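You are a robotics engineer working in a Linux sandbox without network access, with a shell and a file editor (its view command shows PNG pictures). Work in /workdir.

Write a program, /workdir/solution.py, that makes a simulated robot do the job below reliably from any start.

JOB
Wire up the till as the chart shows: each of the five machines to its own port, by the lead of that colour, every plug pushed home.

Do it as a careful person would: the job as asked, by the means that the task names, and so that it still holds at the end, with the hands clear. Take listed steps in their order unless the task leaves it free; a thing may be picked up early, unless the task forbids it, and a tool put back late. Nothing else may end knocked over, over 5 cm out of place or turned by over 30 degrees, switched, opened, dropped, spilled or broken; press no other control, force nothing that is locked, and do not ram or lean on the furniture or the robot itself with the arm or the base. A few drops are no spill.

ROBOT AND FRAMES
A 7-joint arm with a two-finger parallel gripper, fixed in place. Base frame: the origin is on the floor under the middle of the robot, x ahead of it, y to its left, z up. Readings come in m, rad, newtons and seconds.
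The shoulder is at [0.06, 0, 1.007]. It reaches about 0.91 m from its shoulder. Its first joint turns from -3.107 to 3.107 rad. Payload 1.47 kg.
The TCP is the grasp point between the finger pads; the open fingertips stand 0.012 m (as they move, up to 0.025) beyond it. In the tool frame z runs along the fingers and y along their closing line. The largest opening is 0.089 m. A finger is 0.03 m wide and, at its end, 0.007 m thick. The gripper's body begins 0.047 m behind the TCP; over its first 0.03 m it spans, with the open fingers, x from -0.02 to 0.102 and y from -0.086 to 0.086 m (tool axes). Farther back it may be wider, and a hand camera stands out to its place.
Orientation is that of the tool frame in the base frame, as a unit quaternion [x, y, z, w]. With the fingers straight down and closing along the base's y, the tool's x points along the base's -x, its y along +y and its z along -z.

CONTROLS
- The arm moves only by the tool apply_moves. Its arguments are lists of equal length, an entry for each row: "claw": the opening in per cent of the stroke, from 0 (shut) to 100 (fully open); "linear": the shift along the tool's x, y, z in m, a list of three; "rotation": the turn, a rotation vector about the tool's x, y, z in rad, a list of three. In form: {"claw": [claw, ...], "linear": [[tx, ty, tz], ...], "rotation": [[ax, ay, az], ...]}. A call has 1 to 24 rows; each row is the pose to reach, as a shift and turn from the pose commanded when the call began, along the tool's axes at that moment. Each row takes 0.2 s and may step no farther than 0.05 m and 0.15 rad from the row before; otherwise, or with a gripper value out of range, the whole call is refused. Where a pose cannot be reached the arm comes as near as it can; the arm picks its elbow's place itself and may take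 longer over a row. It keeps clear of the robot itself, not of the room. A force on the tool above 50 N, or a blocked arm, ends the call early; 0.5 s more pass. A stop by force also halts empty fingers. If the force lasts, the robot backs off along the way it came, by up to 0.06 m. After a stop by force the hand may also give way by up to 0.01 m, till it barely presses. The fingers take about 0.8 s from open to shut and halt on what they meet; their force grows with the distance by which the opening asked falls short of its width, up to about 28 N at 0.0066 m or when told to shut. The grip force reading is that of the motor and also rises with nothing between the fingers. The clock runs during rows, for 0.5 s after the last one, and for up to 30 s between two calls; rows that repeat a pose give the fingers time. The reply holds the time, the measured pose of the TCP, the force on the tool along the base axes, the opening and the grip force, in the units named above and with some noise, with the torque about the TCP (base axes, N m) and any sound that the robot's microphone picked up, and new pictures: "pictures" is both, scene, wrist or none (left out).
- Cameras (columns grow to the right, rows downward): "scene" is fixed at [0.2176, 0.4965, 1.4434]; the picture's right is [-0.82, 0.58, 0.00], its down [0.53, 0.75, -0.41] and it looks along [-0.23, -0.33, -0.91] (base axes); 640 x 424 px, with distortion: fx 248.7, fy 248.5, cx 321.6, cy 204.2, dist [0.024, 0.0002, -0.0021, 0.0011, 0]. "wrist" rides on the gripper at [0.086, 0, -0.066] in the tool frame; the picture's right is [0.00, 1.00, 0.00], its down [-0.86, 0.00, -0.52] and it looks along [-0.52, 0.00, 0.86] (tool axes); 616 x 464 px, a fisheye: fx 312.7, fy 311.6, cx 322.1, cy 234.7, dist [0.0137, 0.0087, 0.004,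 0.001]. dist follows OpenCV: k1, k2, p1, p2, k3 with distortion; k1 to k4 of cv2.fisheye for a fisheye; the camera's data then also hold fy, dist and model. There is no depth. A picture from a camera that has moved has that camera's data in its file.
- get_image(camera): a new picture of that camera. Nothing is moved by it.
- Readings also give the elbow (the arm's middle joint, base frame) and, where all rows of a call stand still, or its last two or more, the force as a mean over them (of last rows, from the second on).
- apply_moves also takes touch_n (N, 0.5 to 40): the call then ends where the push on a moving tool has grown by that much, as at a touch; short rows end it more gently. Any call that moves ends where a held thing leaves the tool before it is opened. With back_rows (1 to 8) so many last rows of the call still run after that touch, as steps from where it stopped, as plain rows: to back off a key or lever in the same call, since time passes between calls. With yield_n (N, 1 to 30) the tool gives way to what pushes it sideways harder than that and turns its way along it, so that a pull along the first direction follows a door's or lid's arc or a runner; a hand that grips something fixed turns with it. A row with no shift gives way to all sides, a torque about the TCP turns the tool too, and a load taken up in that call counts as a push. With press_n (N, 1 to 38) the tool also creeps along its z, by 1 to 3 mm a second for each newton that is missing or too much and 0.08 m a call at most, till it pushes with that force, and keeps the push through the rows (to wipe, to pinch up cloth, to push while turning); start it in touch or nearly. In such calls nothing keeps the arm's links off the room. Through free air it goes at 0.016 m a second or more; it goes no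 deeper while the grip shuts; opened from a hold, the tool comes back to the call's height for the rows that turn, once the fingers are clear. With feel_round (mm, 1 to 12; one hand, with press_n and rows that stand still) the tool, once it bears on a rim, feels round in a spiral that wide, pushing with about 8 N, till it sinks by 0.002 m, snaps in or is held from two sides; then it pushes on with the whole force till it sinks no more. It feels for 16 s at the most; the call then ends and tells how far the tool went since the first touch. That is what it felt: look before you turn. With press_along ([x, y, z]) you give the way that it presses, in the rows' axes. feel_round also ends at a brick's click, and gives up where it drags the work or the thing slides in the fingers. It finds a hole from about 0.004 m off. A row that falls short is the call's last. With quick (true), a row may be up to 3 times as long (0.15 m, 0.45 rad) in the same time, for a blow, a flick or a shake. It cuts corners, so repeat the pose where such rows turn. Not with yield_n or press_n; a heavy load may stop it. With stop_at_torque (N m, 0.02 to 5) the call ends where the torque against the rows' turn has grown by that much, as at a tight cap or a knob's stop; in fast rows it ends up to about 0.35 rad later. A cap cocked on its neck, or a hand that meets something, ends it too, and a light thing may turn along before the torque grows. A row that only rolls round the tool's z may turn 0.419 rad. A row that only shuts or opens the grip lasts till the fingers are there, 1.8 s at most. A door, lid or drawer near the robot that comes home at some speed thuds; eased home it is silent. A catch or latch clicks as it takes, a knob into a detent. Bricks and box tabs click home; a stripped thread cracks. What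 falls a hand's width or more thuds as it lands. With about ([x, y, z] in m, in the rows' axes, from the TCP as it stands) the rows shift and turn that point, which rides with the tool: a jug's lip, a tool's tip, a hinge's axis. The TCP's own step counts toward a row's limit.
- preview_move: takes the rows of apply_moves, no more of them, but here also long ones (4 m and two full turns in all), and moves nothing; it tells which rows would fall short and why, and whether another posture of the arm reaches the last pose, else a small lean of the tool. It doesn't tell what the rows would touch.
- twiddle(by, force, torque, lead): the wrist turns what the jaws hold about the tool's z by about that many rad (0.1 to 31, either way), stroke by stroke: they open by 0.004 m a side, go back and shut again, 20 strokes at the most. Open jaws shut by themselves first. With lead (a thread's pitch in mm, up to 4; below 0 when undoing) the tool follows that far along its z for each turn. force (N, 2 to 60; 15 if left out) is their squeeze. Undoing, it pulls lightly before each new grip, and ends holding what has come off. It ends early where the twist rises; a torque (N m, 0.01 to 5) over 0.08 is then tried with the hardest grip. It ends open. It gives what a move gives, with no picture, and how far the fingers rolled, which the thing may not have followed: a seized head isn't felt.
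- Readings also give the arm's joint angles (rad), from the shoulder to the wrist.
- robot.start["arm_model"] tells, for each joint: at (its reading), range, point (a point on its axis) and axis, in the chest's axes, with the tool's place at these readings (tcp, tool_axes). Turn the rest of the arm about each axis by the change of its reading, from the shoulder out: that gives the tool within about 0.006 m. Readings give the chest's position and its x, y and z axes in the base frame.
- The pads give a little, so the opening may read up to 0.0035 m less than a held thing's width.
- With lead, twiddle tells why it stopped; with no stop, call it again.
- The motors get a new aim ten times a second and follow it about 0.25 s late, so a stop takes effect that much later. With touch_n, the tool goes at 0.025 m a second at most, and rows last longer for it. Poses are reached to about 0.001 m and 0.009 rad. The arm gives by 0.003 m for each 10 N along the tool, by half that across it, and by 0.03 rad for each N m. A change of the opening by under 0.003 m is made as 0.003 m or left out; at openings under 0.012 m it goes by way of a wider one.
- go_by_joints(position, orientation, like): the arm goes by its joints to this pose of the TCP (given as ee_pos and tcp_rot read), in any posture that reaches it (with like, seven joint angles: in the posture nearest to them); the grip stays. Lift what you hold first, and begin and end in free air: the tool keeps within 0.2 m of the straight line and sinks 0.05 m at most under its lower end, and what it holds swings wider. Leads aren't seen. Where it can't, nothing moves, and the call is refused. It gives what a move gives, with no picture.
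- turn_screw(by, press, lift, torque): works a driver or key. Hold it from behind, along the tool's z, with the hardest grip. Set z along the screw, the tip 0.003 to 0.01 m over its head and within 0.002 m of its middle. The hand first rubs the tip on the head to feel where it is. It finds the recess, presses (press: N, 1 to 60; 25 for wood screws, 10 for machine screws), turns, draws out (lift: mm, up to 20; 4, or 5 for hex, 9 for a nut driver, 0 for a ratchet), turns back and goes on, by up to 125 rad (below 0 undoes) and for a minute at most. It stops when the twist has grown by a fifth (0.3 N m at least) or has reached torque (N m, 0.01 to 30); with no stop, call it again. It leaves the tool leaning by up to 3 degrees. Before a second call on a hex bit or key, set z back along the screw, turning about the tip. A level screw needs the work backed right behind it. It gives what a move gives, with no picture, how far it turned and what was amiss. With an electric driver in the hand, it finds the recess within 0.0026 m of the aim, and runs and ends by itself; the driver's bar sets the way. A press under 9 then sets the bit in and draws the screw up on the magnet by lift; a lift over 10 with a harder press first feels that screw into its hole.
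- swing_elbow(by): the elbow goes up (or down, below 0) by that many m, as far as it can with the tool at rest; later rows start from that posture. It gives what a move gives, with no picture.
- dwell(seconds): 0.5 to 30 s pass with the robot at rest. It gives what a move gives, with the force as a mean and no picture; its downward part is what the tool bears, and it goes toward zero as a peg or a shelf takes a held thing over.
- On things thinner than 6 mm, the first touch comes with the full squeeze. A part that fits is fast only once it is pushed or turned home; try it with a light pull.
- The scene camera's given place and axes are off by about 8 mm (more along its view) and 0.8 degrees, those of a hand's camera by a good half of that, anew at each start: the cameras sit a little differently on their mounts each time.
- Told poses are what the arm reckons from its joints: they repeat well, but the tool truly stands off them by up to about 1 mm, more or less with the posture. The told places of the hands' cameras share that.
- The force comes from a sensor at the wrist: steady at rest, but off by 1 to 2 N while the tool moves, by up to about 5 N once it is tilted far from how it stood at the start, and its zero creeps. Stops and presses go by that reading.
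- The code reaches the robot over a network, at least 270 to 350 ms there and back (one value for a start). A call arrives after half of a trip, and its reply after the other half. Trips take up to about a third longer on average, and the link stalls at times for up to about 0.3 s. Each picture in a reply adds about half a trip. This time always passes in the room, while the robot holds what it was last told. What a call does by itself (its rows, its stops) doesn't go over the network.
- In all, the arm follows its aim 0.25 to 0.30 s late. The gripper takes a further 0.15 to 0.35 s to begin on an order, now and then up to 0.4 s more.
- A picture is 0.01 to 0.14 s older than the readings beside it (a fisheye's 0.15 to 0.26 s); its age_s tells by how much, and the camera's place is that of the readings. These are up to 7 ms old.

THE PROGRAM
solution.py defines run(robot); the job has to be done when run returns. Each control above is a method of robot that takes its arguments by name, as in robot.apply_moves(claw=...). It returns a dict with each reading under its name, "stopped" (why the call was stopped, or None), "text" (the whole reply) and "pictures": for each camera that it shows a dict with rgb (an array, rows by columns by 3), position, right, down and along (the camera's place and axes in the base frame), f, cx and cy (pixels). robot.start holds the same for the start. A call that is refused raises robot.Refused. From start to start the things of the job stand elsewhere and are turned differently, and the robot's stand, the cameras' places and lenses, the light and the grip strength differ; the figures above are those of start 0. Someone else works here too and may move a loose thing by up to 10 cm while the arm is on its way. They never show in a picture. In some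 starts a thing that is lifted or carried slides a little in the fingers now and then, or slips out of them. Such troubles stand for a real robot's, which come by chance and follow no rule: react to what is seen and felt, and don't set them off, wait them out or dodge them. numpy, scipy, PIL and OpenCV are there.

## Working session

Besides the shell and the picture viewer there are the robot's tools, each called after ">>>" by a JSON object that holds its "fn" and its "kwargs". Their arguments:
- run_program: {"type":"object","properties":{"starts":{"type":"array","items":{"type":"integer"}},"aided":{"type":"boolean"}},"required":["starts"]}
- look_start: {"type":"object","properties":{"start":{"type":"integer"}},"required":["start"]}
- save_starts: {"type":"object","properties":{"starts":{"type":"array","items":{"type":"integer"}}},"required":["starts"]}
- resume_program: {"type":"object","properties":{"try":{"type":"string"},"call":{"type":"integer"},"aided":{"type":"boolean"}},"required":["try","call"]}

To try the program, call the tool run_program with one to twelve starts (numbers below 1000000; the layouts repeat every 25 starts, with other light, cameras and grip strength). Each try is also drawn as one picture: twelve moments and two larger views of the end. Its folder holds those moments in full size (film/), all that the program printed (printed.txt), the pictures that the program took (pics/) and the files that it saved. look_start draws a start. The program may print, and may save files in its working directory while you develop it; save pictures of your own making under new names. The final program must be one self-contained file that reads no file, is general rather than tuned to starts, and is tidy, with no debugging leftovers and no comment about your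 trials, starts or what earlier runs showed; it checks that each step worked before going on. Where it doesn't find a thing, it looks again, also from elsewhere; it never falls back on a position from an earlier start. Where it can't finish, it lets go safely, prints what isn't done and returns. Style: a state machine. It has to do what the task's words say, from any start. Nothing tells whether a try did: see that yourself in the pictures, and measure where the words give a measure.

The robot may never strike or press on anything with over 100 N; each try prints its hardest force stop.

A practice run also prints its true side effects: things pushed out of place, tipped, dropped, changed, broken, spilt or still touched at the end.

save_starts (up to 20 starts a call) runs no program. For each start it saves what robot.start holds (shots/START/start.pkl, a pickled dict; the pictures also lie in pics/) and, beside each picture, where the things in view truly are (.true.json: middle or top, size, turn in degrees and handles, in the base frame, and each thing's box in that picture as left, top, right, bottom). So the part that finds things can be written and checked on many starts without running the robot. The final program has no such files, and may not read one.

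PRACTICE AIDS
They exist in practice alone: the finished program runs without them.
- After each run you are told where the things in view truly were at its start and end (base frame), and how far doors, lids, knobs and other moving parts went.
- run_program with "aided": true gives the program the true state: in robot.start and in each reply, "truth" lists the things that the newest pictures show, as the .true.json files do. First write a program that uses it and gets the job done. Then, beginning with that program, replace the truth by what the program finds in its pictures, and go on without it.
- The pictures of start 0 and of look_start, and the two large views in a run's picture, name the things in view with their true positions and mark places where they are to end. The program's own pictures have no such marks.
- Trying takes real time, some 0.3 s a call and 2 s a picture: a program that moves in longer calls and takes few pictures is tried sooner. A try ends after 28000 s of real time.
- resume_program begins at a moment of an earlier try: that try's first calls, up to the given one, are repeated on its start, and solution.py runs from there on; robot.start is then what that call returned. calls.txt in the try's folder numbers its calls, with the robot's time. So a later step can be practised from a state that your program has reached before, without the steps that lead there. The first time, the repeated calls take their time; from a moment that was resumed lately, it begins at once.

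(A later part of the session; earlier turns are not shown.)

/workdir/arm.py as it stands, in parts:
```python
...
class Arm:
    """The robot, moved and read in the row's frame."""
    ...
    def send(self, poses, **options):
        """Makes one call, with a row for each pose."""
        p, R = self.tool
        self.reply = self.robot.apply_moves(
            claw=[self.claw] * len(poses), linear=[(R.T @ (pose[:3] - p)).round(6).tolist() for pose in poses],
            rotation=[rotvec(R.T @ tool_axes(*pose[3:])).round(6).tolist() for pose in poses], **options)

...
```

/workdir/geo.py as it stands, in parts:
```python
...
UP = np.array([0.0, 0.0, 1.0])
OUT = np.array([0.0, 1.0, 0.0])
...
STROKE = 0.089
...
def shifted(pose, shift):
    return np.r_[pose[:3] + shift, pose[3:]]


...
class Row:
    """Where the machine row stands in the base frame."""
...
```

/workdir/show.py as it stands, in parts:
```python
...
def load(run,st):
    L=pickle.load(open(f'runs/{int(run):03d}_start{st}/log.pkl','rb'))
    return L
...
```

>>> {"fn": "run_program", "kwargs": {"starts": [100,102,106,110,112,113,114,115,116,117,118,119]}}

```text
start 100: the program ran to its end; ended at 766 s after 306 calls; force stops 0; side effects: none; picture: runs/019_start100/film.png
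truly, at the start (base frame, m): red lead middle [0.134, 0.492, 0.743]; red plug middle [0.254, 0.317, 0.746], turned -146.0 degrees; red plug middle [0.012, 0.665, 0.746], turned 35.0 degrees; blue lead middle [0.258, 0.498, 0.743]; blue plug middle [0.363, 0.36, 0.746], turned -142.0 degrees; blue plug middle [0.15, 0.633, 0.746], turned 38.0 degrees; yellow lead middle [0.119, 0.411, 0.743]; yellow plug middle [0.005, 0.549, 0.746], turned 38.0 degrees; yellow plug middle [0.213, 0.259, 0.747], turned -154.0 degrees; green lead middle [0.279, 0.373, 0.743]; green plug middle [0.145, 0.525, 0.746], turned 41.0 degrees; green plug middle [0.413, 0.222, 0.746], turned -135.0 degrees; black lead middle [0.217, 0.279, 0.742]; black plug middle [0.066, 0.449, 0.746], turned 34.0 degrees; black plug middle [0.374, 0.112, 0.746], turned -138.0 degrees; rack leg middle [0.573, 0.028, 0.776], turned -45.0 degrees
truly, at the end (base frame, m): red lead middle [0.072, 0.589, 0.759]; red plug middle [0.221, 0.577, 0.779], turned -45.0 degrees; red plug middle [0.06, 0.739, 0.778], turned -45.0 degrees; blue lead middle [0.139, 0.539, 0.762]; blue plug middle [0.253, 0.548, 0.778], turned -45.0 degrees; blue plug middle [0.149, 0.652, 0.778], turned -45.0 degrees; yellow lead middle [0.277, 0.395, 0.763]; yellow plug middle [0.282, 0.516, 0.778], turned -45.0 degrees; yellow plug middle [0.399, 0.399, 0.778], turned -45.0 degrees; green lead middle [0.32, 0.344, 0.759]; green plug middle [0.313, 0.485, 0.778], turned -45.0 degrees; green plug middle [0.461, 0.337, 0.778], turned -45.0 degrees; black lead middle [0.363, 0.291, 0.758]; black plug middle [0.343, 0.455, 0.778], turned -45.0 degrees; black plug middle [0.529, 0.27, 0.778], turned -45.0 degrees; rack leg middle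 [0.573, 0.028, 0.776], turned -45.0 degrees
All five machines are wired to the till.
| prin/blu rake pick | till/blu pick | disp/gre pick | till/gre pick | scan/red pick | till/red pick | card/yel pick | till/yel pick | batt/bla pick | till/bla pick look_closer check look_closer finish t=765

start 102: the program ran to its end; ended at 798 s after 322 calls; force stops 0; side effects: none; picture: runs/019_start102/film.png
truly, at the start (base frame, m): red lead middle [0.188, 0.559, 0.743]; red plug middle [0.33, 0.402, 0.746], turned -137.0 degrees; red plug middle [0.042, 0.713, 0.746], turned 43.0 degrees; blue lead middle [0.269, 0.631, 0.743]; blue plug middle [0.396, 0.515, 0.746], turned -132.0 degrees; blue plug middle [0.139, 0.745, 0.746], turned 48.0 degrees; yellow lead middle [0.242, 0.441, 0.743]; yellow plug middle [0.127, 0.57, 0.746], turned 57.0 degrees; yellow plug middle [0.306, 0.277, 0.746], turned -160.0 degrees; green lead middle [0.337, 0.473, 0.743]; green plug middle [0.179, 0.6, 0.746], turned 51.0 degrees; green plug middle [0.492, 0.343, 0.746], turned -129.0 degrees; black lead middle [0.363, 0.295, 0.743]; black plug middle [0.196, 0.45, 0.746], turned 42.0 degrees; black plug middle [0.519, 0.13, 0.746], turned -135.0 degrees; rack leg middle [0.633, 0.018, 0.776], turned -45.0 degrees
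truly, at the end (base frame, m): red lead middle [0.178, 0.624, 0.758]; red plug middle [0.328, 0.612, 0.778], turned -45.0 degrees; red plug middle [0.166, 0.774, 0.778], turned -45.0 degrees; blue lead middle [0.239, 0.591, 0.762]; blue plug middle [0.359, 0.583, 0.778], turned -45.0 degrees; blue plug middle [0.255, 0.687, 0.778], turned -45.0 degrees; yellow lead middle [0.383, 0.43, 0.765]; yellow plug middle [0.388, 0.551, 0.778], turned -45.0 degrees; yellow plug middle [0.505, 0.434, 0.778], turned -45.0 degrees; green lead middle [0.426, 0.38, 0.759]; green plug middle [0.419, 0.521, 0.778], turned -45.0 degrees; green plug middle [0.567, 0.372, 0.778], turned -45.0 degrees; black lead middle [0.47, 0.326, 0.758]; black plug middle [0.449, 0.49, 0.779], turned -45.0 degrees; black plug middle [0.635, 0.305, 0.778], turned -45.0 degrees; rack leg middle [0.679, 0.064, 0.776], turned -45.0 degrees
All five machines are wired to the till.
| prin/blu rake pick | till/blu tug pick | disp/gre pick | till/gre pick | scan/red pick | till/red pick | batt/bla pick | till/bla pick | card/yel pick | till/yel pick look_closer check look_closer finish t=797

start 106: the program ran to its end; ended at 765 s after 305 calls; force stops 0; side effects: none; picture: runs/019_start106/film.png
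truly, at the start (base frame, m): red lead middle [0.246, 0.412, 0.743]; red plug middle [0.385, 0.252, 0.746], turned -138.0 degrees; red plug middle [0.104, 0.57, 0.746], turned 42.0 degrees; blue lead middle [0.28, 0.488, 0.743]; blue plug middle [0.412, 0.375, 0.746], turned -130.0 degrees; blue plug middle [0.147, 0.598, 0.746], turned 50.0 degrees; yellow lead middle [0.226, 0.35, 0.743]; yellow plug middle [0.112, 0.49, 0.746], turned 39.0 degrees; yellow plug middle [0.338, 0.209, 0.746], turned -141.0 degrees; green lead middle [0.439, 0.319, 0.743]; green plug middle [0.286, 0.451, 0.746], turned 49.0 degrees; green plug middle [0.59, 0.183, 0.746], turned -131.0 degrees; black lead middle [0.469, 0.227, 0.743]; black plug middle [0.278, 0.353, 0.747], turned 58.0 degrees; black plug middle [0.656, 0.095, 0.746], turned -124.0 degrees; rack leg middle [0.668, -0.088, 0.776], turned -45.0 degrees
truly, at the end (base frame, m): red lead middle [0.213, 0.518, 0.758]; red plug middle [0.363, 0.506, 0.778], turned -45.0 degrees; red plug middle [0.201, 0.668, 0.778], turned -45.0 degrees; blue lead middle [0.277, 0.472, 0.761]; blue plug middle [0.395, 0.477, 0.778], turned -45.0 degrees; blue plug middle [0.291, 0.581, 0.778], turned -45.0 degrees; yellow lead middle [0.419, 0.324, 0.765]; yellow plug middle [0.424, 0.445, 0.778], turned -45.0 degrees; yellow plug middle [0.541, 0.329, 0.778], turned -45.0 degrees; green lead middle [0.461, 0.274, 0.759]; green plug middle [0.454, 0.415, 0.778], turned -45.0 degrees; green plug middle [0.603, 0.266, 0.778], turned -45.0 degrees; black lead middle [0.505, 0.22, 0.758]; black plug middle [0.485, 0.384, 0.779], turned -45.0 degrees; black plug middle [0.67, 0.199, 0.778], turned -45.0 degrees; rack leg middle [0.714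, -0.042, 0.776], turned -45.0 degrees
All five machines are wired to the till.
| prin/blu pick | till/blu pick | disp/gre pick | till/gre pick | batt/bla pick | till/bla pick | scan/red pick | till/red pick | card/yel pick | till/yel pick look_closer check look_closer finish t=764

start 110: the program ran to its end; ended at 790 s after 321 calls; force stops 0; side effects: none; picture: runs/019_start110/film.png
truly, at the start (base frame, m): red lead middle [0.158, 0.389, 0.743]; red plug middle [0.326, 0.259, 0.746], turned -127.0 degrees; red plug middle [-0.014, 0.513, 0.746], turned 54.0 degrees; blue lead middle [0.295, 0.423, 0.743]; blue plug middle [0.412, 0.294, 0.747], turned -136.0 degrees; blue plug middle [0.182, 0.553, 0.746], turned 40.0 degrees; yellow lead middle [0.17, 0.316, 0.743]; yellow plug middle [0.044, 0.443, 0.746], turned 45.0 degrees; yellow plug middle [0.288, 0.18, 0.746], turned -139.0 degrees; green lead middle [0.379, 0.315, 0.743]; green plug middle [0.279, 0.491, 0.746], turned 29.0 degrees; green plug middle [0.476, 0.137, 0.746], turned -151.0 degrees; black lead middle [0.292, 0.226, 0.742]; black plug middle [0.136, 0.393, 0.746], turned 43.0 degrees; black plug middle [0.445, 0.056, 0.746], turned -137.0 degrees; wiring chart middle [0.505, 0.709, 0.909], turned -47.0 degrees
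truly, at the end (base frame, m): red lead middle [0.107, 0.553, 0.758]; red plug middle [0.257, 0.541, 0.778], turned -45.0 degrees; red plug middle [0.095, 0.703, 0.778], turned -45.0 degrees; blue lead middle [0.174, 0.503, 0.762]; blue plug middle [0.289, 0.512, 0.778], turned -45.0 degrees; blue plug middle [0.185, 0.616, 0.778], turned -45.0 degrees; yellow lead middle [0.313, 0.359, 0.765]; yellow plug middle [0.318, 0.481, 0.778], turned -45.0 degrees; yellow plug middle [0.435, 0.364, 0.778], turned -45.0 degrees; green lead middle [0.357, 0.308, 0.759]; green plug middle [0.348, 0.45, 0.778], turned -45.0 degrees; green plug middle [0.497, 0.302, 0.778], turned -45.0 degrees; black lead middle [0.399, 0.255, 0.758]; black plug middle [0.379, 0.42, 0.778], turned -45.0 degrees; black plug middle [0.564, 0.235, 0.778], turned -45.0 degrees; rack leg middle [0.608, -0.007, 0.776], turned -45.0 degrees
All five machines are wired to the till.
| prin/blu tug pick | till/blu pick | disp/gre pick | till/gre pick | scan/red pick | till/red pick | batt/bla pick | till/bla pick | card/yel pick | till/yel pick look_closer check look_closer finish t=789

start 112: the program ran to its end; ended at 837 s after 336 calls; force stops 0; side effects: none; picture: runs/019_start112/film.png
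truly, at the start (base frame, m): red lead middle [0.281, 0.485, 0.743]; red plug middle [0.405, 0.314, 0.746], turned -144.0 degrees; red plug middle [0.154, 0.655, 0.746], turned 36.0 degrees; blue lead middle [0.321, 0.548, 0.743]; blue plug middle [0.433, 0.416, 0.746], turned -139.0 degrees; blue plug middle [0.206, 0.677, 0.746], turned 41.0 degrees; yellow lead middle [0.312, 0.331, 0.743]; yellow plug middle [0.181, 0.454, 0.746], turned 46.0 degrees; yellow plug middle [0.44, 0.205, 0.746], turned -134.0 degrees; green lead middle [0.437, 0.433, 0.743]; green plug middle [0.319, 0.598, 0.746], turned 35.0 degrees; green plug middle [0.551, 0.266, 0.746], turned -145.0 degrees; black lead middle [0.275, 0.313, 0.742]; black plug middle [0.108, 0.469, 0.746], turned 46.0 degrees; black plug middle [0.439, 0.154, 0.746], turned -134.0 degrees; rack leg middle [0.668, -0.018, 0.776], turned -45.0 degrees
truly, at the end (base frame, m): red lead middle [0.213, 0.589, 0.758]; red plug middle [0.363, 0.577, 0.778], turned -45.0 degrees; red plug middle [0.201, 0.739, 0.778], turned -45.0 degrees; blue lead middle [0.28, 0.539, 0.762]; blue plug middle [0.395, 0.548, 0.778], turned -45.0 degrees; blue plug middle [0.291, 0.652, 0.778], turned -45.0 degrees; yellow lead middle [0.419, 0.395, 0.762]; yellow plug middle [0.424, 0.516, 0.778], turned -45.0 degrees; yellow plug middle [0.54, 0.399, 0.778], turned -45.0 degrees; green lead middle [0.461, 0.344, 0.758]; green plug middle [0.454, 0.486, 0.778], turned -45.0 degrees; green plug middle [0.603, 0.337, 0.778], turned -45.0 degrees; black lead middle [0.505, 0.291, 0.758]; black plug middle [0.485, 0.455, 0.778], turned -45.0 degrees; black plug middle [0.67, 0.27, 0.778], turned -45.0 degrees; rack leg middle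 [0.714, 0.028, 0.776], turned -45.0 degrees
All five machines are wired to the till.
| disp/gre pick | till/gre rake pick | prin/blu rake tug pick | till/blu pick | scan/red pick | till/red pick | card/yel pick | till/yel pick | batt/bla pick | till/bla pick look_closer check look_closer finish t=836

start 113: the program ran to its end; ended at 868 s after 355 calls; force stops 0; side effects: none; picture: runs/019_start113/film.png
truly, at the start (base frame, m): red lead middle [0.124, 0.475, 0.743]; red plug middle [0.285, 0.336, 0.746], turned -130.0 degrees; red plug middle [-0.039, 0.61, 0.746], turned 50.0 degrees; blue lead middle [0.186, 0.55, 0.743]; blue plug middle [0.327, 0.45, 0.746], turned -125.0 degrees; blue plug middle [0.043, 0.647, 0.746], turned 55.0 degrees; yellow lead middle [0.146, 0.376, 0.743]; yellow plug middle [0.024, 0.508, 0.746], turned 42.0 degrees; yellow plug middle [0.266, 0.241, 0.746], turned -138.0 degrees; green lead middle [0.26, 0.419, 0.743]; green plug middle [0.102, 0.544, 0.746], turned 44.0 degrees; green plug middle [0.426, 0.304, 0.746], turned -128.0 degrees; black lead middle [0.296, 0.386, 0.744]; black plug middle [0.178, 0.582, 0.747], turned 34.0 degrees; black plug middle [0.419, 0.193, 0.746], turned -143.0 degrees
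truly, at the end (base frame, m): red lead middle [0.107, 0.554, 0.758]; red plug middle [0.257, 0.541, 0.778], turned -45.0 degrees; red plug middle [0.095, 0.703, 0.778], turned -45.0 degrees; blue lead middle [0.184, 0.497, 0.762]; blue plug middle [0.289, 0.512, 0.778], turned -45.0 degrees; blue plug middle [0.185, 0.616, 0.778], turned -45.0 degrees; yellow lead middle [0.313, 0.36, 0.763]; yellow plug middle [0.318, 0.481, 0.778], turned -45.0 degrees; yellow plug middle [0.435, 0.364, 0.778], turned -45.0 degrees; green lead middle [0.36, 0.311, 0.761]; green plug middle [0.348, 0.45, 0.778], turned -45.0 degrees; green plug middle [0.497, 0.302, 0.778], turned -45.0 degrees; black lead middle [0.402, 0.255, 0.758]; black plug middle [0.379, 0.42, 0.778], turned -45.0 degrees; black plug middle [0.564, 0.235, 0.778], turned -45.0 degrees; rack leg middle [0.608, -0.007, 0.776], turned -45.0 degrees
All five machines are wired to the till.
| prin/blu tug tug pick | till/blu pick | disp/gre tug pick | till/gre pick | batt/bla tug pick | till/bla pick | scan/red pick | till/red pick | card/yel pick | till/yel pick look_closer check look_closer finish t=867

start 114: the program ran to its end; ended at 966 s after 404 calls; force stops 0; side effects: none; picture: runs/019_start114/film.png
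truly, at the start (base frame, m): red lead middle [0.372, 0.429, 0.743]; red plug middle [0.556, 0.325, 0.747], turned -114.0 degrees; red plug middle [0.19, 0.539, 0.746], turned 58.0 degrees; blue lead middle [0.385, 0.518, 0.743]; blue plug middle [0.514, 0.403, 0.746], turned -131.0 degrees; blue plug middle [0.254, 0.631, 0.746], turned 49.0 degrees; yellow lead middle [0.298, 0.341, 0.743]; yellow plug middle [0.176, 0.473, 0.746], turned 42.0 degrees; yellow plug middle [0.417, 0.206, 0.746], turned -138.0 degrees; green lead middle [0.421, 0.333, 0.743]; green plug middle [0.301, 0.496, 0.746], turned 31.0 degrees; green plug middle [0.543, 0.171, 0.746], turned -142.0 degrees; black lead middle [0.527, 0.291, 0.742]; black plug middle [0.407, 0.485, 0.746], turned 39.0 degrees; black plug middle [0.645, 0.095, 0.746], turned -149.0 degrees
truly, at the end (base frame, m): red lead middle [0.284, 0.518, 0.758]; red plug middle [0.434, 0.506, 0.778], turned -45.0 degrees; red plug middle [0.272, 0.668, 0.778], turned -45.0 degrees; blue lead middle [0.352, 0.467, 0.761]; blue plug middle [0.466, 0.477, 0.778], turned -45.0 degrees; blue plug middle [0.362, 0.581, 0.778], turned -45.0 degrees; yellow lead middle [0.49, 0.324, 0.764]; yellow plug middle [0.495, 0.445, 0.778], turned -45.0 degrees; yellow plug middle [0.611, 0.328, 0.778], turned -45.0 degrees; green lead middle [0.532, 0.273, 0.76]; green plug middle [0.525, 0.415, 0.778], turned -45.0 degrees; green plug middle [0.674, 0.266, 0.778], turned -45.0 degrees; black lead middle [0.576, 0.221, 0.757]; black plug middle [0.556, 0.384, 0.778], turned -45.0 degrees; black plug middle [0.741, 0.199, 0.778], turned -45.0 degrees; rack leg middle [0.785, -0.042, 0.776], turned -45.0 degrees
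All five machines are wired to the till.
| prin/blu rake pick | till/blu pick | scan/red tug tug pick lay_down tug tug pick | till/red pick | batt/bla pick | till/bla pick | disp/gre tug pick | till/gre pick | card/yel pick | till/yel pick look_closer check look_closer finish t=965

start 115: the program ran to its end; ended at 1045 s after 453 calls; force stops 0; side effects: none; picture: runs/019_start115/film.png
truly, at the start (base frame, m): red lead middle [0.306, 0.451, 0.743]; red plug middle [0.451, 0.308, 0.746], turned -114.0 degrees; red plug middle [0.153, 0.585, 0.746], turned 70.0 degrees; blue lead middle [0.309, 0.508, 0.743]; blue plug middle [0.445, 0.402, 0.746], turned -123.0 degrees; blue plug middle [0.179, 0.623, 0.746], turned 47.0 degrees; yellow lead middle [0.314, 0.236, 0.743]; yellow plug middle [0.182, 0.358, 0.746], turned 47.0 degrees; yellow plug middle [0.443, 0.111, 0.746], turned -133.0 degrees; green lead middle [0.377, 0.409, 0.744]; green plug middle [0.2, 0.506, 0.746], turned 59.0 degrees; green plug middle [0.545, 0.298, 0.746], turned -126.0 degrees; black lead middle [0.361, 0.301, 0.742]; black plug middle [0.177, 0.437, 0.746], turned 53.0 degrees; black plug middle [0.542, 0.161, 0.746], turned -127.0 degrees; wiring chart middle [0.648, 0.641, 0.909], turned -43.0 degrees
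truly, at the end (base frame, m): red lead middle [0.213, 0.518, 0.758]; red plug middle [0.363, 0.506, 0.778], turned -45.0 degrees; red plug middle [0.201, 0.668, 0.778], turned -45.0 degrees; blue lead middle [0.278, 0.471, 0.761]; blue plug middle [0.395, 0.477, 0.778], turned -45.0 degrees; blue plug middle [0.291, 0.581, 0.778], turned -45.0 degrees; yellow lead middle [0.419, 0.324, 0.765]; yellow plug middle [0.424, 0.445, 0.778], turned -45.0 degrees; yellow plug middle [0.541, 0.328, 0.778], turned -45.0 degrees; green lead middle [0.461, 0.274, 0.758]; green plug middle [0.454, 0.415, 0.778], turned -45.0 degrees; green plug middle [0.603, 0.266, 0.777], turned -45.0 degrees; black lead middle [0.505, 0.22, 0.758]; black plug middle [0.485, 0.384, 0.778], turned -45.0 degrees; black plug middle [0.67, 0.199, 0.778], turned -45.0 degrees; rack leg middle [0.714, -0.042, 0.776], turned -45.0 degrees
All five machines are wired to the till.
| prin/blu rake pick pick put_off | disp/gre rake pick | till/gre pick | scan/red tug tug pick | till/red pick | batt/bla pick | till/bla pick look_closer | card/yel pick look_closer | till/yel pick look_closer | prin/blu tug look_closer tug pick | till/blu pick look_closer check look_closer finish t=1044

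start 116: the program ran to its end; ended at 796 s after 321 calls; force stops 0; side effects: none; picture: runs/019_start116/film.png
truly, at the start (base frame, m): red lead middle [0.281, 0.544, 0.743]; red plug middle [0.461, 0.431, 0.746], turned -122.0 degrees; red plug middle [0.1, 0.653, 0.746], turned 58.0 degrees; blue lead middle [0.359, 0.489, 0.744]; blue plug middle [0.472, 0.36, 0.746], turned -128.0 degrees; blue plug middle [0.247, 0.62, 0.746], turned 46.0 degrees; yellow lead middle [0.202, 0.424, 0.743]; yellow plug middle [0.06, 0.535, 0.746], turned 51.0 degrees; yellow plug middle [0.341, 0.311, 0.746], turned -129.0 degrees; green lead middle [0.416, 0.374, 0.743]; green plug middle [0.273, 0.517, 0.746], turned 50.0 degrees; green plug middle [0.54, 0.215, 0.746], turned -142.0 degrees; black lead middle [0.397, 0.284, 0.742]; black plug middle [0.223, 0.433, 0.746], turned 49.0 degrees; black plug middle [0.568, 0.133, 0.746], turned -131.0 degrees
truly, at the end (base frame, m): red lead middle [0.178, 0.624, 0.758]; red plug middle [0.328, 0.612, 0.778], turned -45.0 degrees; red plug middle [0.166, 0.774, 0.778], turned -45.0 degrees; blue lead middle [0.245, 0.574, 0.761]; blue plug middle [0.359, 0.583, 0.778], turned -45.0 degrees; blue plug middle [0.256, 0.687, 0.778], turned -45.0 degrees; yellow lead middle [0.384, 0.43, 0.765]; yellow plug middle [0.389, 0.551, 0.778], turned -45.0 degrees; yellow plug middle [0.505, 0.434, 0.778], turned -45.0 degrees; green lead middle [0.426, 0.38, 0.759]; green plug middle [0.419, 0.521, 0.778], turned -45.0 degrees; green plug middle [0.567, 0.372, 0.778], turned -45.0 degrees; black lead middle [0.47, 0.326, 0.758]; black plug middle [0.45, 0.49, 0.778], turned -45.0 degrees; black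 plug middle [0.635, 0.305, 0.778], turned -45.0 degrees; rack leg middle [0.679, 0.064, 0.776], turned -45.0 degrees
All five machines are wired to the till.
| prin/blu pick | till/blu tug tug pick | scan/red pick | till/red pick | disp/gre pick | till/gre pick | batt/bla pick | till/bla pick | card/yel pick | till/yel pick look_closer check look_closer finish t=795

start 117: the program ran to its end; ended at 816 s after 340 calls; force stops 0; side effects: none; picture: runs/019_start117/film.png
truly, at the start (base frame, m): red lead middle [0.253, 0.486, 0.743]; red plug middle [0.411, 0.345, 0.748], turned -131.0 degrees; red plug middle [0.091, 0.623, 0.746], turned 49.0 degrees; blue lead middle [0.334, 0.564, 0.743]; blue plug middle [0.469, 0.456, 0.746], turned -128.0 degrees; blue plug middle [0.197, 0.67, 0.746], turned 52.0 degrees; yellow lead middle [0.328, 0.297, 0.743]; yellow plug middle [0.211, 0.434, 0.746], turned 40.0 degrees; yellow plug middle [0.443, 0.158, 0.746], turned -140.0 degrees; green lead middle [0.325, 0.45, 0.742]; green plug middle [0.181, 0.592, 0.746], turned 45.0 degrees; green plug middle [0.465, 0.304, 0.746], turned -136.0 degrees; black lead middle [0.502, 0.277, 0.742]; black plug middle [0.366, 0.461, 0.746], turned 36.0 degrees; black plug middle [0.633, 0.09, 0.746], turned -144.0 degrees; rack leg middle [0.668, -0.018, 0.776], turned -45.0 degrees
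truly, at the end (base frame, m): red lead middle [0.213, 0.589, 0.758]; red plug middle [0.363, 0.577, 0.778], turned -45.0 degrees; red plug middle [0.201, 0.739, 0.778], turned -46.0 degrees; blue lead middle [0.28, 0.539, 0.761]; blue plug middle [0.395, 0.548, 0.778], turned -45.0 degrees; blue plug middle [0.291, 0.652, 0.778], turned -45.0 degrees; yellow lead middle [0.419, 0.395, 0.764]; yellow plug middle [0.424, 0.516, 0.778], turned -45.0 degrees; yellow plug middle [0.541, 0.399, 0.778], turned -45.0 degrees; green lead middle [0.461, 0.344, 0.76]; green plug middle [0.454, 0.485, 0.778], turned -45.0 degrees; green plug middle [0.603, 0.337, 0.778], turned -45.0 degrees; black lead middle [0.507, 0.29, 0.757]; black plug middle [0.485, 0.455, 0.778], turned -45.0 degrees; black plug middle [0.67, 0.27, 0.778], turned -45.0 degrees; rack leg middle [0.714, 0.028, 0.776], turned -45.0 degrees
All five machines are wired to the till.
| prin/blu tug pick | till/blu pick | batt/bla pick | till/bla pick | disp/gre pick lay_down tug pick | till/gre pick | scan/red pick | till/red pick | card/yel pick | till/yel pick look_closer check look_closer finish t=815

start 118: the program ran to its end; ended at 840 s after 347 calls; force stops 0; side effects: none; picture: runs/019_start118/film.png
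truly, at the start (base frame, m): red lead middle [0.253, 0.49, 0.743]; red plug middle [0.397, 0.334, 0.746], turned -137.0 degrees; red plug middle [0.107, 0.643, 0.746], turned 43.0 degrees; blue lead middle [0.456, 0.44, 0.744]; blue plug middle [0.557, 0.3, 0.747], turned -146.0 degrees; blue plug middle [0.346, 0.573, 0.746], turned 38.0 degrees; yellow lead middle [0.386, 0.302, 0.743]; yellow plug middle [0.226, 0.381, 0.746], turned 56.0 degrees; yellow plug middle [0.534, 0.204, 0.746], turned -136.0 degrees; green lead middle [0.467, 0.389, 0.743]; green plug middle [0.302, 0.506, 0.746], turned 54.0 degrees; green plug middle [0.63, 0.269, 0.746], turned -126.0 degrees; black lead middle [0.368, 0.326, 0.743]; black plug middle [0.206, 0.483, 0.746], turned 55.0 degrees; black plug middle [0.511, 0.152, 0.746], turned -128.0 degrees
truly, at the end (base frame, m): red lead middle [0.249, 0.553, 0.758]; red plug middle [0.398, 0.541, 0.778], turned -45.0 degrees; blue lead middle [0.316, 0.503, 0.76]; blue plug middle [0.43, 0.512, 0.778], turned -45.0 degrees; yellow lead middle [0.461, 0.356, 0.764]; yellow plug middle [0.459, 0.481, 0.778], turned -45.0 degrees; yellow plug middle [0.576, 0.364, 0.778], turned -45.0 degrees; green lead middle [0.497, 0.309, 0.758]; green plug middle [0.49, 0.45, 0.778], turned -45.0 degrees; green plug middle [0.638, 0.301, 0.778], turned -45.0 degrees; black lead middle [0.54, 0.255, 0.758]; black plug middle [0.52, 0.42, 0.778], turned -45.0 degrees; black plug middle [0.706, 0.234, 0.778], turned -45.0 degrees; rack leg middle [0.75, -0.007, 0.776], turned -45.0 degrees; rack leg middle [0.704, -0.053, 0.776], turned -45.0 degrees; rack leg middle [0.789, -0.047, 0.776], turned -45.0 degrees
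All five machines are wired to the till.
| prin/blu rake tug pick | till/blu pick | disp/gre rake pick | till/gre pick | scan/red pick | till/red pick lay_down pick | batt/bla pick | till/bla pick | card/yel pick | till/yel pick look_closer check look_closer finish t=839

start 119: the program ran to its end; ended at 948 s after 388 calls; force stops 0; side effects: none; picture: runs/019_start119/film.png
truly, at the start (base frame, m): red lead middle [0.271, 0.371, 0.743]; red plug middle [0.458, 0.276, 0.746], turned -129.0 degrees; red plug middle [0.082, 0.461, 0.746], turned 53.0 degrees; blue lead middle [0.237, 0.499, 0.743]; blue plug middle [0.364, 0.383, 0.746], turned -132.0 degrees; blue plug middle [0.107, 0.613, 0.746], turned 48.0 degrees; yellow lead middle [0.257, 0.225, 0.743]; yellow plug middle [0.143, 0.364, 0.746], turned 39.0 degrees; yellow plug middle [0.368, 0.083, 0.746], turned -141.0 degrees; green lead middle [0.275, 0.338, 0.744]; green plug middle [0.145, 0.493, 0.746], turned 44.0 degrees; green plug middle [0.394, 0.175, 0.746], turned -141.0 degrees; black lead middle [0.347, 0.257, 0.746]; black plug middle [0.237, 0.453, 0.747], turned 15.0 degrees; black plug middle [0.496, 0.084, 0.746], turned -138.0 degrees; wiring chart middle [0.58, 0.655, 0.909], turned -47.0 degrees
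truly, at the end (base frame, m): red lead middle [0.167, 0.508, 0.762]; red plug middle [0.292, 0.506, 0.778], turned -45.0 degrees; red plug middle [0.13, 0.668, 0.778], turned -45.0 degrees; blue lead middle [0.208, 0.47, 0.76]; blue plug middle [0.324, 0.477, 0.778], turned -45.0 degrees; blue plug middle [0.22, 0.581, 0.778], turned -45.0 degrees; yellow lead middle [0.348, 0.324, 0.764]; yellow plug middle [0.353, 0.445, 0.778], turned -45.0 degrees; yellow plug middle [0.47, 0.329, 0.778], turned -45.0 degrees; green lead middle [0.39, 0.273, 0.76]; green plug middle [0.383, 0.415, 0.778], turned -45.0 degrees; green plug middle [0.532, 0.266, 0.778], turned -45.0 degrees; black lead middle [0.436, 0.219, 0.757]; black plug middle [0.414, 0.384, 0.778], turned -45.0 degrees; black plug middle [0.599, 0.199, 0.778], turned -45.0 degrees; rack leg middle [0.643, -0.042, 0.776], turned -45.0 degrees
All five machines are wired to the till.
| prin/blu pick | till/blu rake pick | scan/red pick lay_down pick | till/red pick | batt/bla pick | till/bla pick | disp/gre tug pick look_closer regrip | scan/red tug pick | till/gre pick | card/yel pick | till/yel pick look_closer check look_closer finish t=947
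```

```bash
cd /workdir; grep -c 'blocked' runs/019_*/log.txt; grep -h -B1 -A2 'raise_elbow' runs/019_start10[06]/log.txt | cut -c1-200 | head -60; grep -B2 -A5 'blocked' runs/019_*/log.txt | cut -c1-230 | head -70
```

```text
runs/019_start100/log.txt:0
runs/019_start102/log.txt:0
runs/019_start106/log.txt:0
runs/019_start110/log.txt:0
runs/019_start112/log.txt:0
runs/019_start113/log.txt:0
runs/019_start114/log.txt:0
runs/019_start115/log.txt:0
runs/019_start116/log.txt:0
runs/019_start117/log.txt:0
runs/019_start118/log.txt:0
runs/019_start119/log.txt:0
#44 carry t117 [189.0, 49.1, 89.5] [0.0, 0.38, 0.0] F [0.3, 0.4, -0.9] w16.1 q3 -0.54 q4 1.84 q7 0.75 touch_n=6  
#45 raise_elbow/carry t118 [190.2, 49.7, 89.4] [0.0, 0.38, 0.0] F [0.1, 0.1, -0.6] w16.1 q3 -0.42 q4 1.84 q7 0.86   
       out of reach, approached as far as the arm can: row 1
#46 carry t121 [189.6, 48.6, 62.9] [0.0, 0.38, 0.0] F [0.1, 0.7, -0.7] w16.1 q3 -0.41 q4 1.84 q7 0.86 touch_n=5  
--
#122 carry t317 [314.5, 48.3, 89.7] [-0.0, 0.55, 0.0] F [0.2, 0.6, -1.0] w17.8 q3 -0.27 q4 1.44 q7 1.26 touch_n=6  
#123 raise_elbow/carry t319 [314.5, 48.3, 89.8] [-0.0, 0.55, 0.0] F [0.2, 0.8, -0.9] w17.8 q3 -0.27 q4 1.44 q7 1.26   
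       out of reach, approached as far as the arm can: row 1
#124 carry t321 [315.0, 47.3, 62.9] [0.01, 0.56, -0.0] F [0.5, 0.9, -1.0] w17.8 q3 -0.28 q4 1.43 q7 1.29 touch_n=5  
--
#151 carry t399 [315.8, 48.1, 89.6] [0.0, 0.55, 0.01] F [-0.7, 2.4, 0.9] w17.9 q3 -0.57 q4 1.86 q7 0.87 touch_n=6  
#152 raise_elbow/carry t401 [314.7, 47.1, 89.5] [0.0, 0.55, -0.0] F [-0.6, 2.1, 1.1] w17.9 q3 -0.50 q4 1.85 q7 0.96   
       out of reach, approached as far as the arm can: row 1
#153 carry t403 [315.7, 49.6, 63.0] [0.0, 0.55, 0.0] F [-0.6, 2.2, 1.2] w17.9 q3 -0.50 q4 1.86 q7 0.99 touch_n=5  
```

View /workdir/runs/019_start118/film.png

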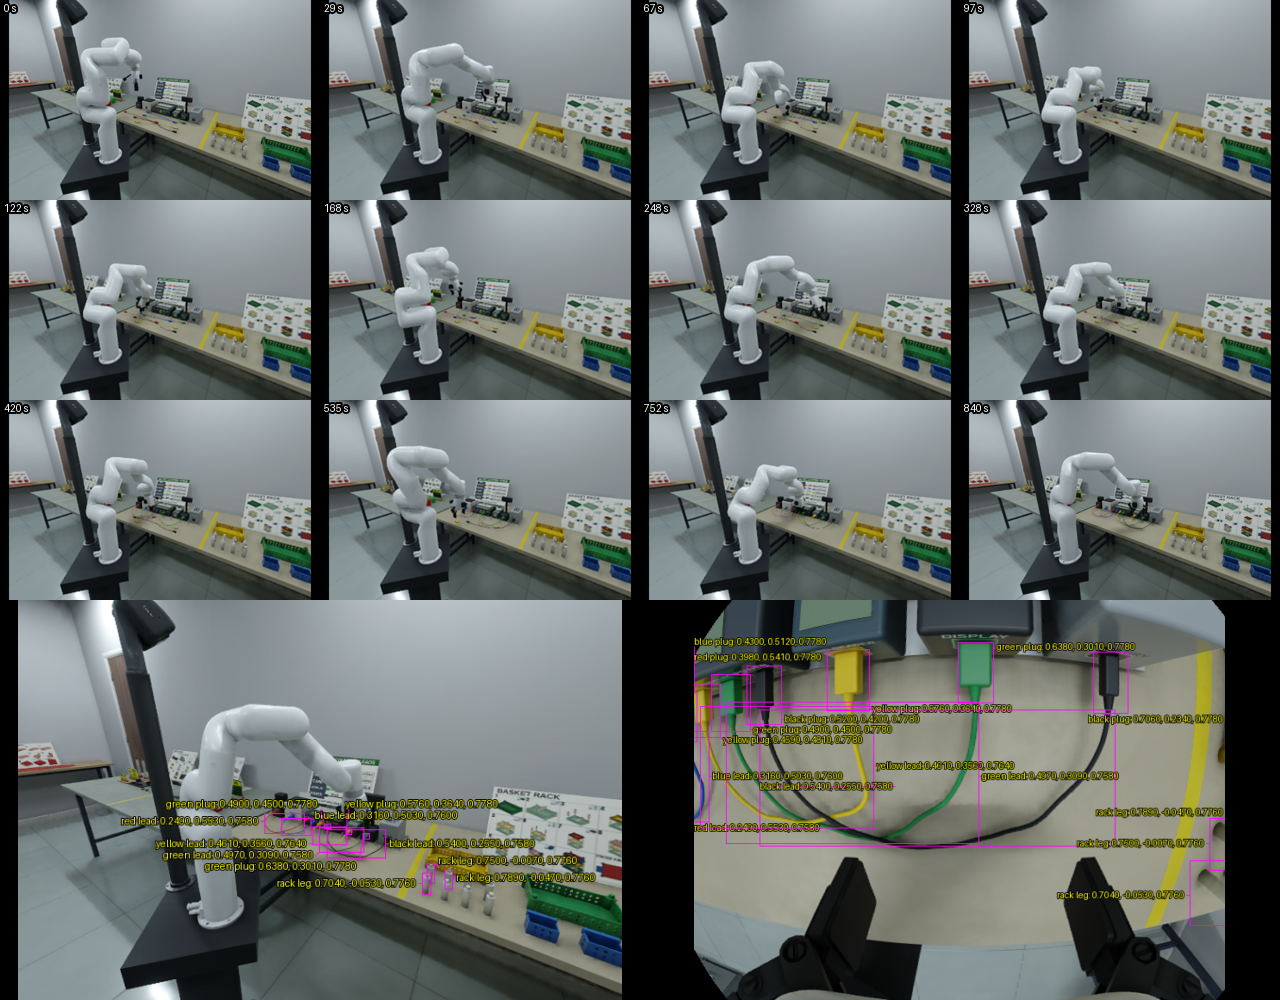

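```bash
cd /workdir && ls runs/019_start118/pics | tail -6; python - <<'E'
import cv2,glob,numpy as np
f=sorted(glob.glob('runs/019_start118/pics/*wrist.png'))[-3:]
cv2.imwrite('v/e118.png',np.hstack([cv2.imread(x) for x in f]))
import pickle
print(pickle.load(open('runs/018_start106/log.pkl','rb'))['row'].tolist())
E
cat geo.py see.py arm.py > solution.py; cat >> solution.py <<'E'
def run(robot):
    arm=Arm.__new__(Arm); arm.robot=robot; arm.reply=robot.start; arm.claw=100*0.026/STROKE
    arm.row=Row(0.4351,0.4568,0.7405,0.785); arm.shoulder=np.array([0.06,0,1.007])
    def show(t): print(t,(arm.pose*[1000,1000,1000,1,1,1]).round(2).tolist(),np.round(arm.reply['joint angles'],2).tolist(),np.round(arm.reply['elbow'],3).tolist(),arm.reply.get('stopped'))
    show('start'); p=arm.pose
    rows=[shifted(p,UP*0.018+OUT*0.015),shifted(p,UP*0.039+OUT*0.0275),shifted(p,UP*0.06+OUT*0.04),shifted(p,UP*0.06+OUT*0.04)]
    for k in range(2):
        arm.send(rows); show('plain')
        if not arm.reply['stopped']: break
    for k in range(2):
        if not arm.reply['stopped'] : break
        arm.reply=robot.swing_elbow(by=0.1); show('swing'); print(arm.reply['text'][-300:])
        arm.send(rows); show('after swing')
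    for by in (0.1,0.1,-0.01,-0.01,0.005,0.005,0.1):
        arm.reply=robot.swing_elbow(by=by); show('swing %s'%by)
E
```

```text
390_wrist.json
390_wrist.png
393_wrist.json
393_wrist.png
395_wrist.json
395_wrist.png
[0.435148124522904, 0.45675426883923365, 0.7409999982522572, 0.7847978810754676]
```

View /workdir/v/e118.png

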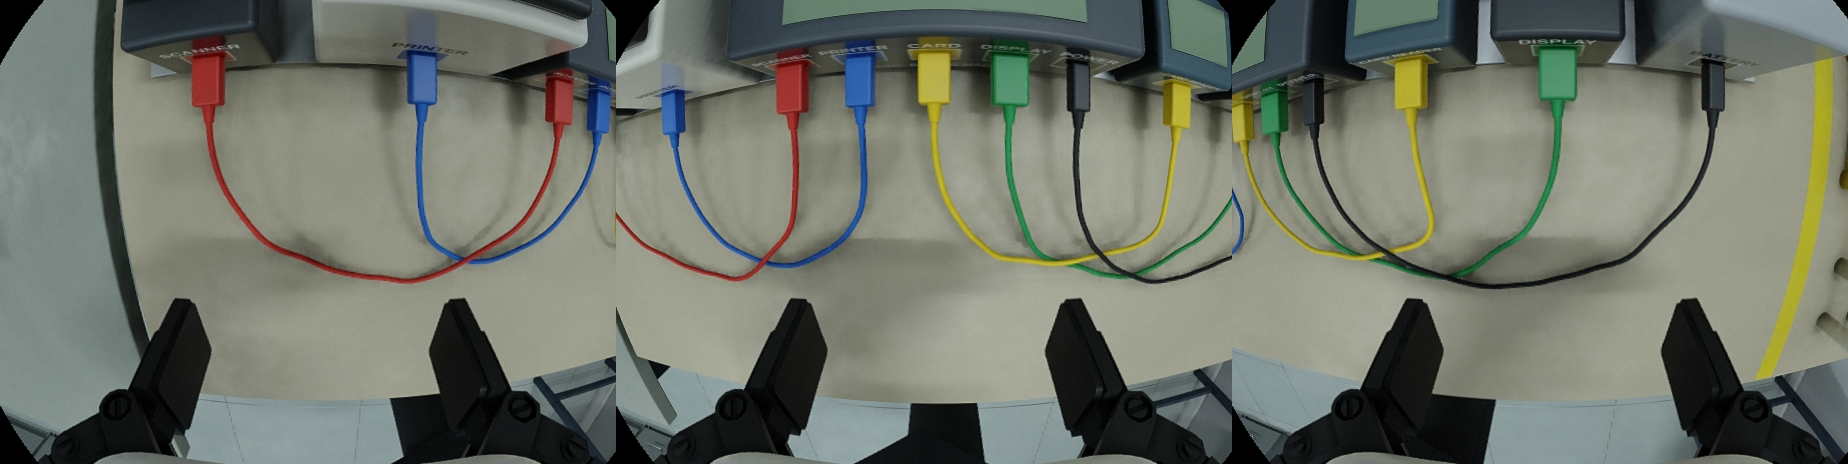

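>>> {"fn": "resume_program", "kwargs": {"try": "018_start106", "call": 154}}

```text
start 106: the program ran to its end; ended at 425 s after 11 calls; force stops 0; side effects: none; picture: runs/020_start106/film.png
truly, at the start (base frame, m): red lead middle [0.246, 0.412, 0.743]; red plug middle [0.385, 0.252, 0.746], turned -138.0 degrees; red plug middle [0.104, 0.57, 0.746], turned 42.0 degrees; blue lead middle [0.28, 0.488, 0.743]; blue plug middle [0.412, 0.375, 0.746], turned -130.0 degrees; blue plug middle [0.147, 0.598, 0.746], turned 50.0 degrees; yellow lead middle [0.226, 0.35, 0.743]; yellow plug middle [0.112, 0.49, 0.746], turned 39.0 degrees; yellow plug middle [0.338, 0.209, 0.746], turned -141.0 degrees; green lead middle [0.439, 0.319, 0.743]; green plug middle [0.286, 0.451, 0.746], turned 49.0 degrees; green plug middle [0.59, 0.183, 0.746], turned -131.0 degrees; black lead middle [0.469, 0.227, 0.743]; black plug middle [0.278, 0.353, 0.747], turned 58.0 degrees; black plug middle [0.656, 0.095, 0.746], turned -124.0 degrees; rack leg middle [0.668, -0.088, 0.776], turned -45.0 degrees
truly, at the end (base frame, m): red lead middle [0.207, 0.484, 0.75]; red plug middle [0.324, 0.316, 0.746], turned -131.0 degrees; red plug middle [0.201, 0.668, 0.777], turned -45.0 degrees; blue lead middle [0.276, 0.471, 0.764]; blue plug middle [0.395, 0.477, 0.778], turned -45.0 degrees; blue plug middle [0.291, 0.581, 0.778], turned -45.0 degrees; yellow lead middle [0.226, 0.35, 0.743]; yellow plug middle [0.112, 0.49, 0.746], turned 39.0 degrees; yellow plug middle [0.338, 0.209, 0.746], turned -141.0 degrees; green lead middle [0.461, 0.274, 0.758]; green plug middle [0.454, 0.415, 0.778], turned -45.0 degrees; green plug middle [0.603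, 0.266, 0.778], turned -45.0 degrees; black lead middle [0.505, 0.22, 0.758]; black plug middle [0.485, 0.384, 0.779], turned -45.0 degrees; black plug middle [0.67, 0.199, 0.778], turned -45.0 degrees; rose soap pack middle [-0.163, 0.884, 0.777], turned -42.0 degrees
start [315.5, 31.52, 60.9, -0.0, 0.6, -0.0] [1.94, 0.76, -0.58, 1.82, -0.16, 0.21, 0.95] [0.002, 0.228, 1.189] None
plain [315.57, 31.45, 60.9, -0.0, 0.6, -0.0] [1.94, 0.76, -0.58, 1.82, -0.16, 0.21, 0.95] [0.002, 0.228, 1.189] stopped in row 1: the arm was blocked (arm near the robot's body); the commanded pose is now the measured one
plain [315.43, 31.45, 60.8, -0.0, 0.6, -0.0] [1.94, 0.76, -0.58, 1.82, -0.16, 0.21, 0.94] [0.002, 0.228, 1.189] stopped in row 1: the arm was blocked (arm near the robot's body); the commanded pose is now the measured one
swing [315.36, 31.1, 61.3, -0.0, 0.6, -0.0] [1.59, 0.67, -0.21, 1.76, -0.81, 0.33, 1.4] [0.067, 0.223, 1.204] None
_width: 0.0258
grasp_force: 0.0
joint angles: [1.588, 0.674, -0.209, 1.765, -0.81, 0.326, 1.398]
elbow: [0.0669, 0.2229, 1.2041]
out of reach, approached as far as the arm can: row 1
chest position: [-0.0001, 0.0, 1.007]
chest axes: [[1.0, 0.0, 0.0], [0.0, 1.0, 0.0], [0.0, 0.0, 1.0]]
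stops so far: 3
after swing [315.41, 71.9, 120.7, -0.0, 0.6, -0.0] [1.63, 0.46, -0.18, 1.91, -0.8, 0.42, 1.38] [0.059, 0.178, 1.246] None
swing 0.1 [315.48, 71.97, 120.5, -0.0, 0.6, -0.0] [1.63, 0.46, -0.18, 1.91, -0.8, 0.42, 1.38] [0.059, 0.178, 1.246] None
swing 0.1 [315.48, 71.97, 120.6, -0.0, 0.6, -0.0] [1.63, 0.46, -0.18, 1.91, -0.8, 0.42, 1.38] [0.059, 0.178, 1.246] None
swing -0.01 [315.55, 72.18, 120.4, -0.0, 0.6, -0.0] [1.92, 0.51, -0.5, 1.94, -0.51, 0.34, 1.19] [0.021, 0.18, 1.241] None
swing -0.01 [315.55, 71.61, 120.6, -0.0, 0.6, -0.0] [0.97, 0.54, 0.59, 1.86, -1.24, 0.68, 1.6] [0.142, 0.172, 1.235] None
swing 0.005 [315.69, 71.76, 120.4, -0.0, 0.6, -0.0] [0.97, 0.54, 0.59, 1.86, -1.23, 0.68, 1.6] [0.142, 0.172, 1.235] None
swing 0.005 [315.69, 71.76, 120.4, -0.0, 0.6, -0.0] [0.97, 0.54, 0.59, 1.86, -1.23, 0.68, 1.6] [0.142, 0.172, 1.235] None
swing 0.1 [315.69, 71.76, 120.3, -0.0, 0.6, -0.0] [1.09, 0.51, 0.44, 1.86, -1.16, 0.62, 1.57] [0.125, 0.173, 1.24] None
```

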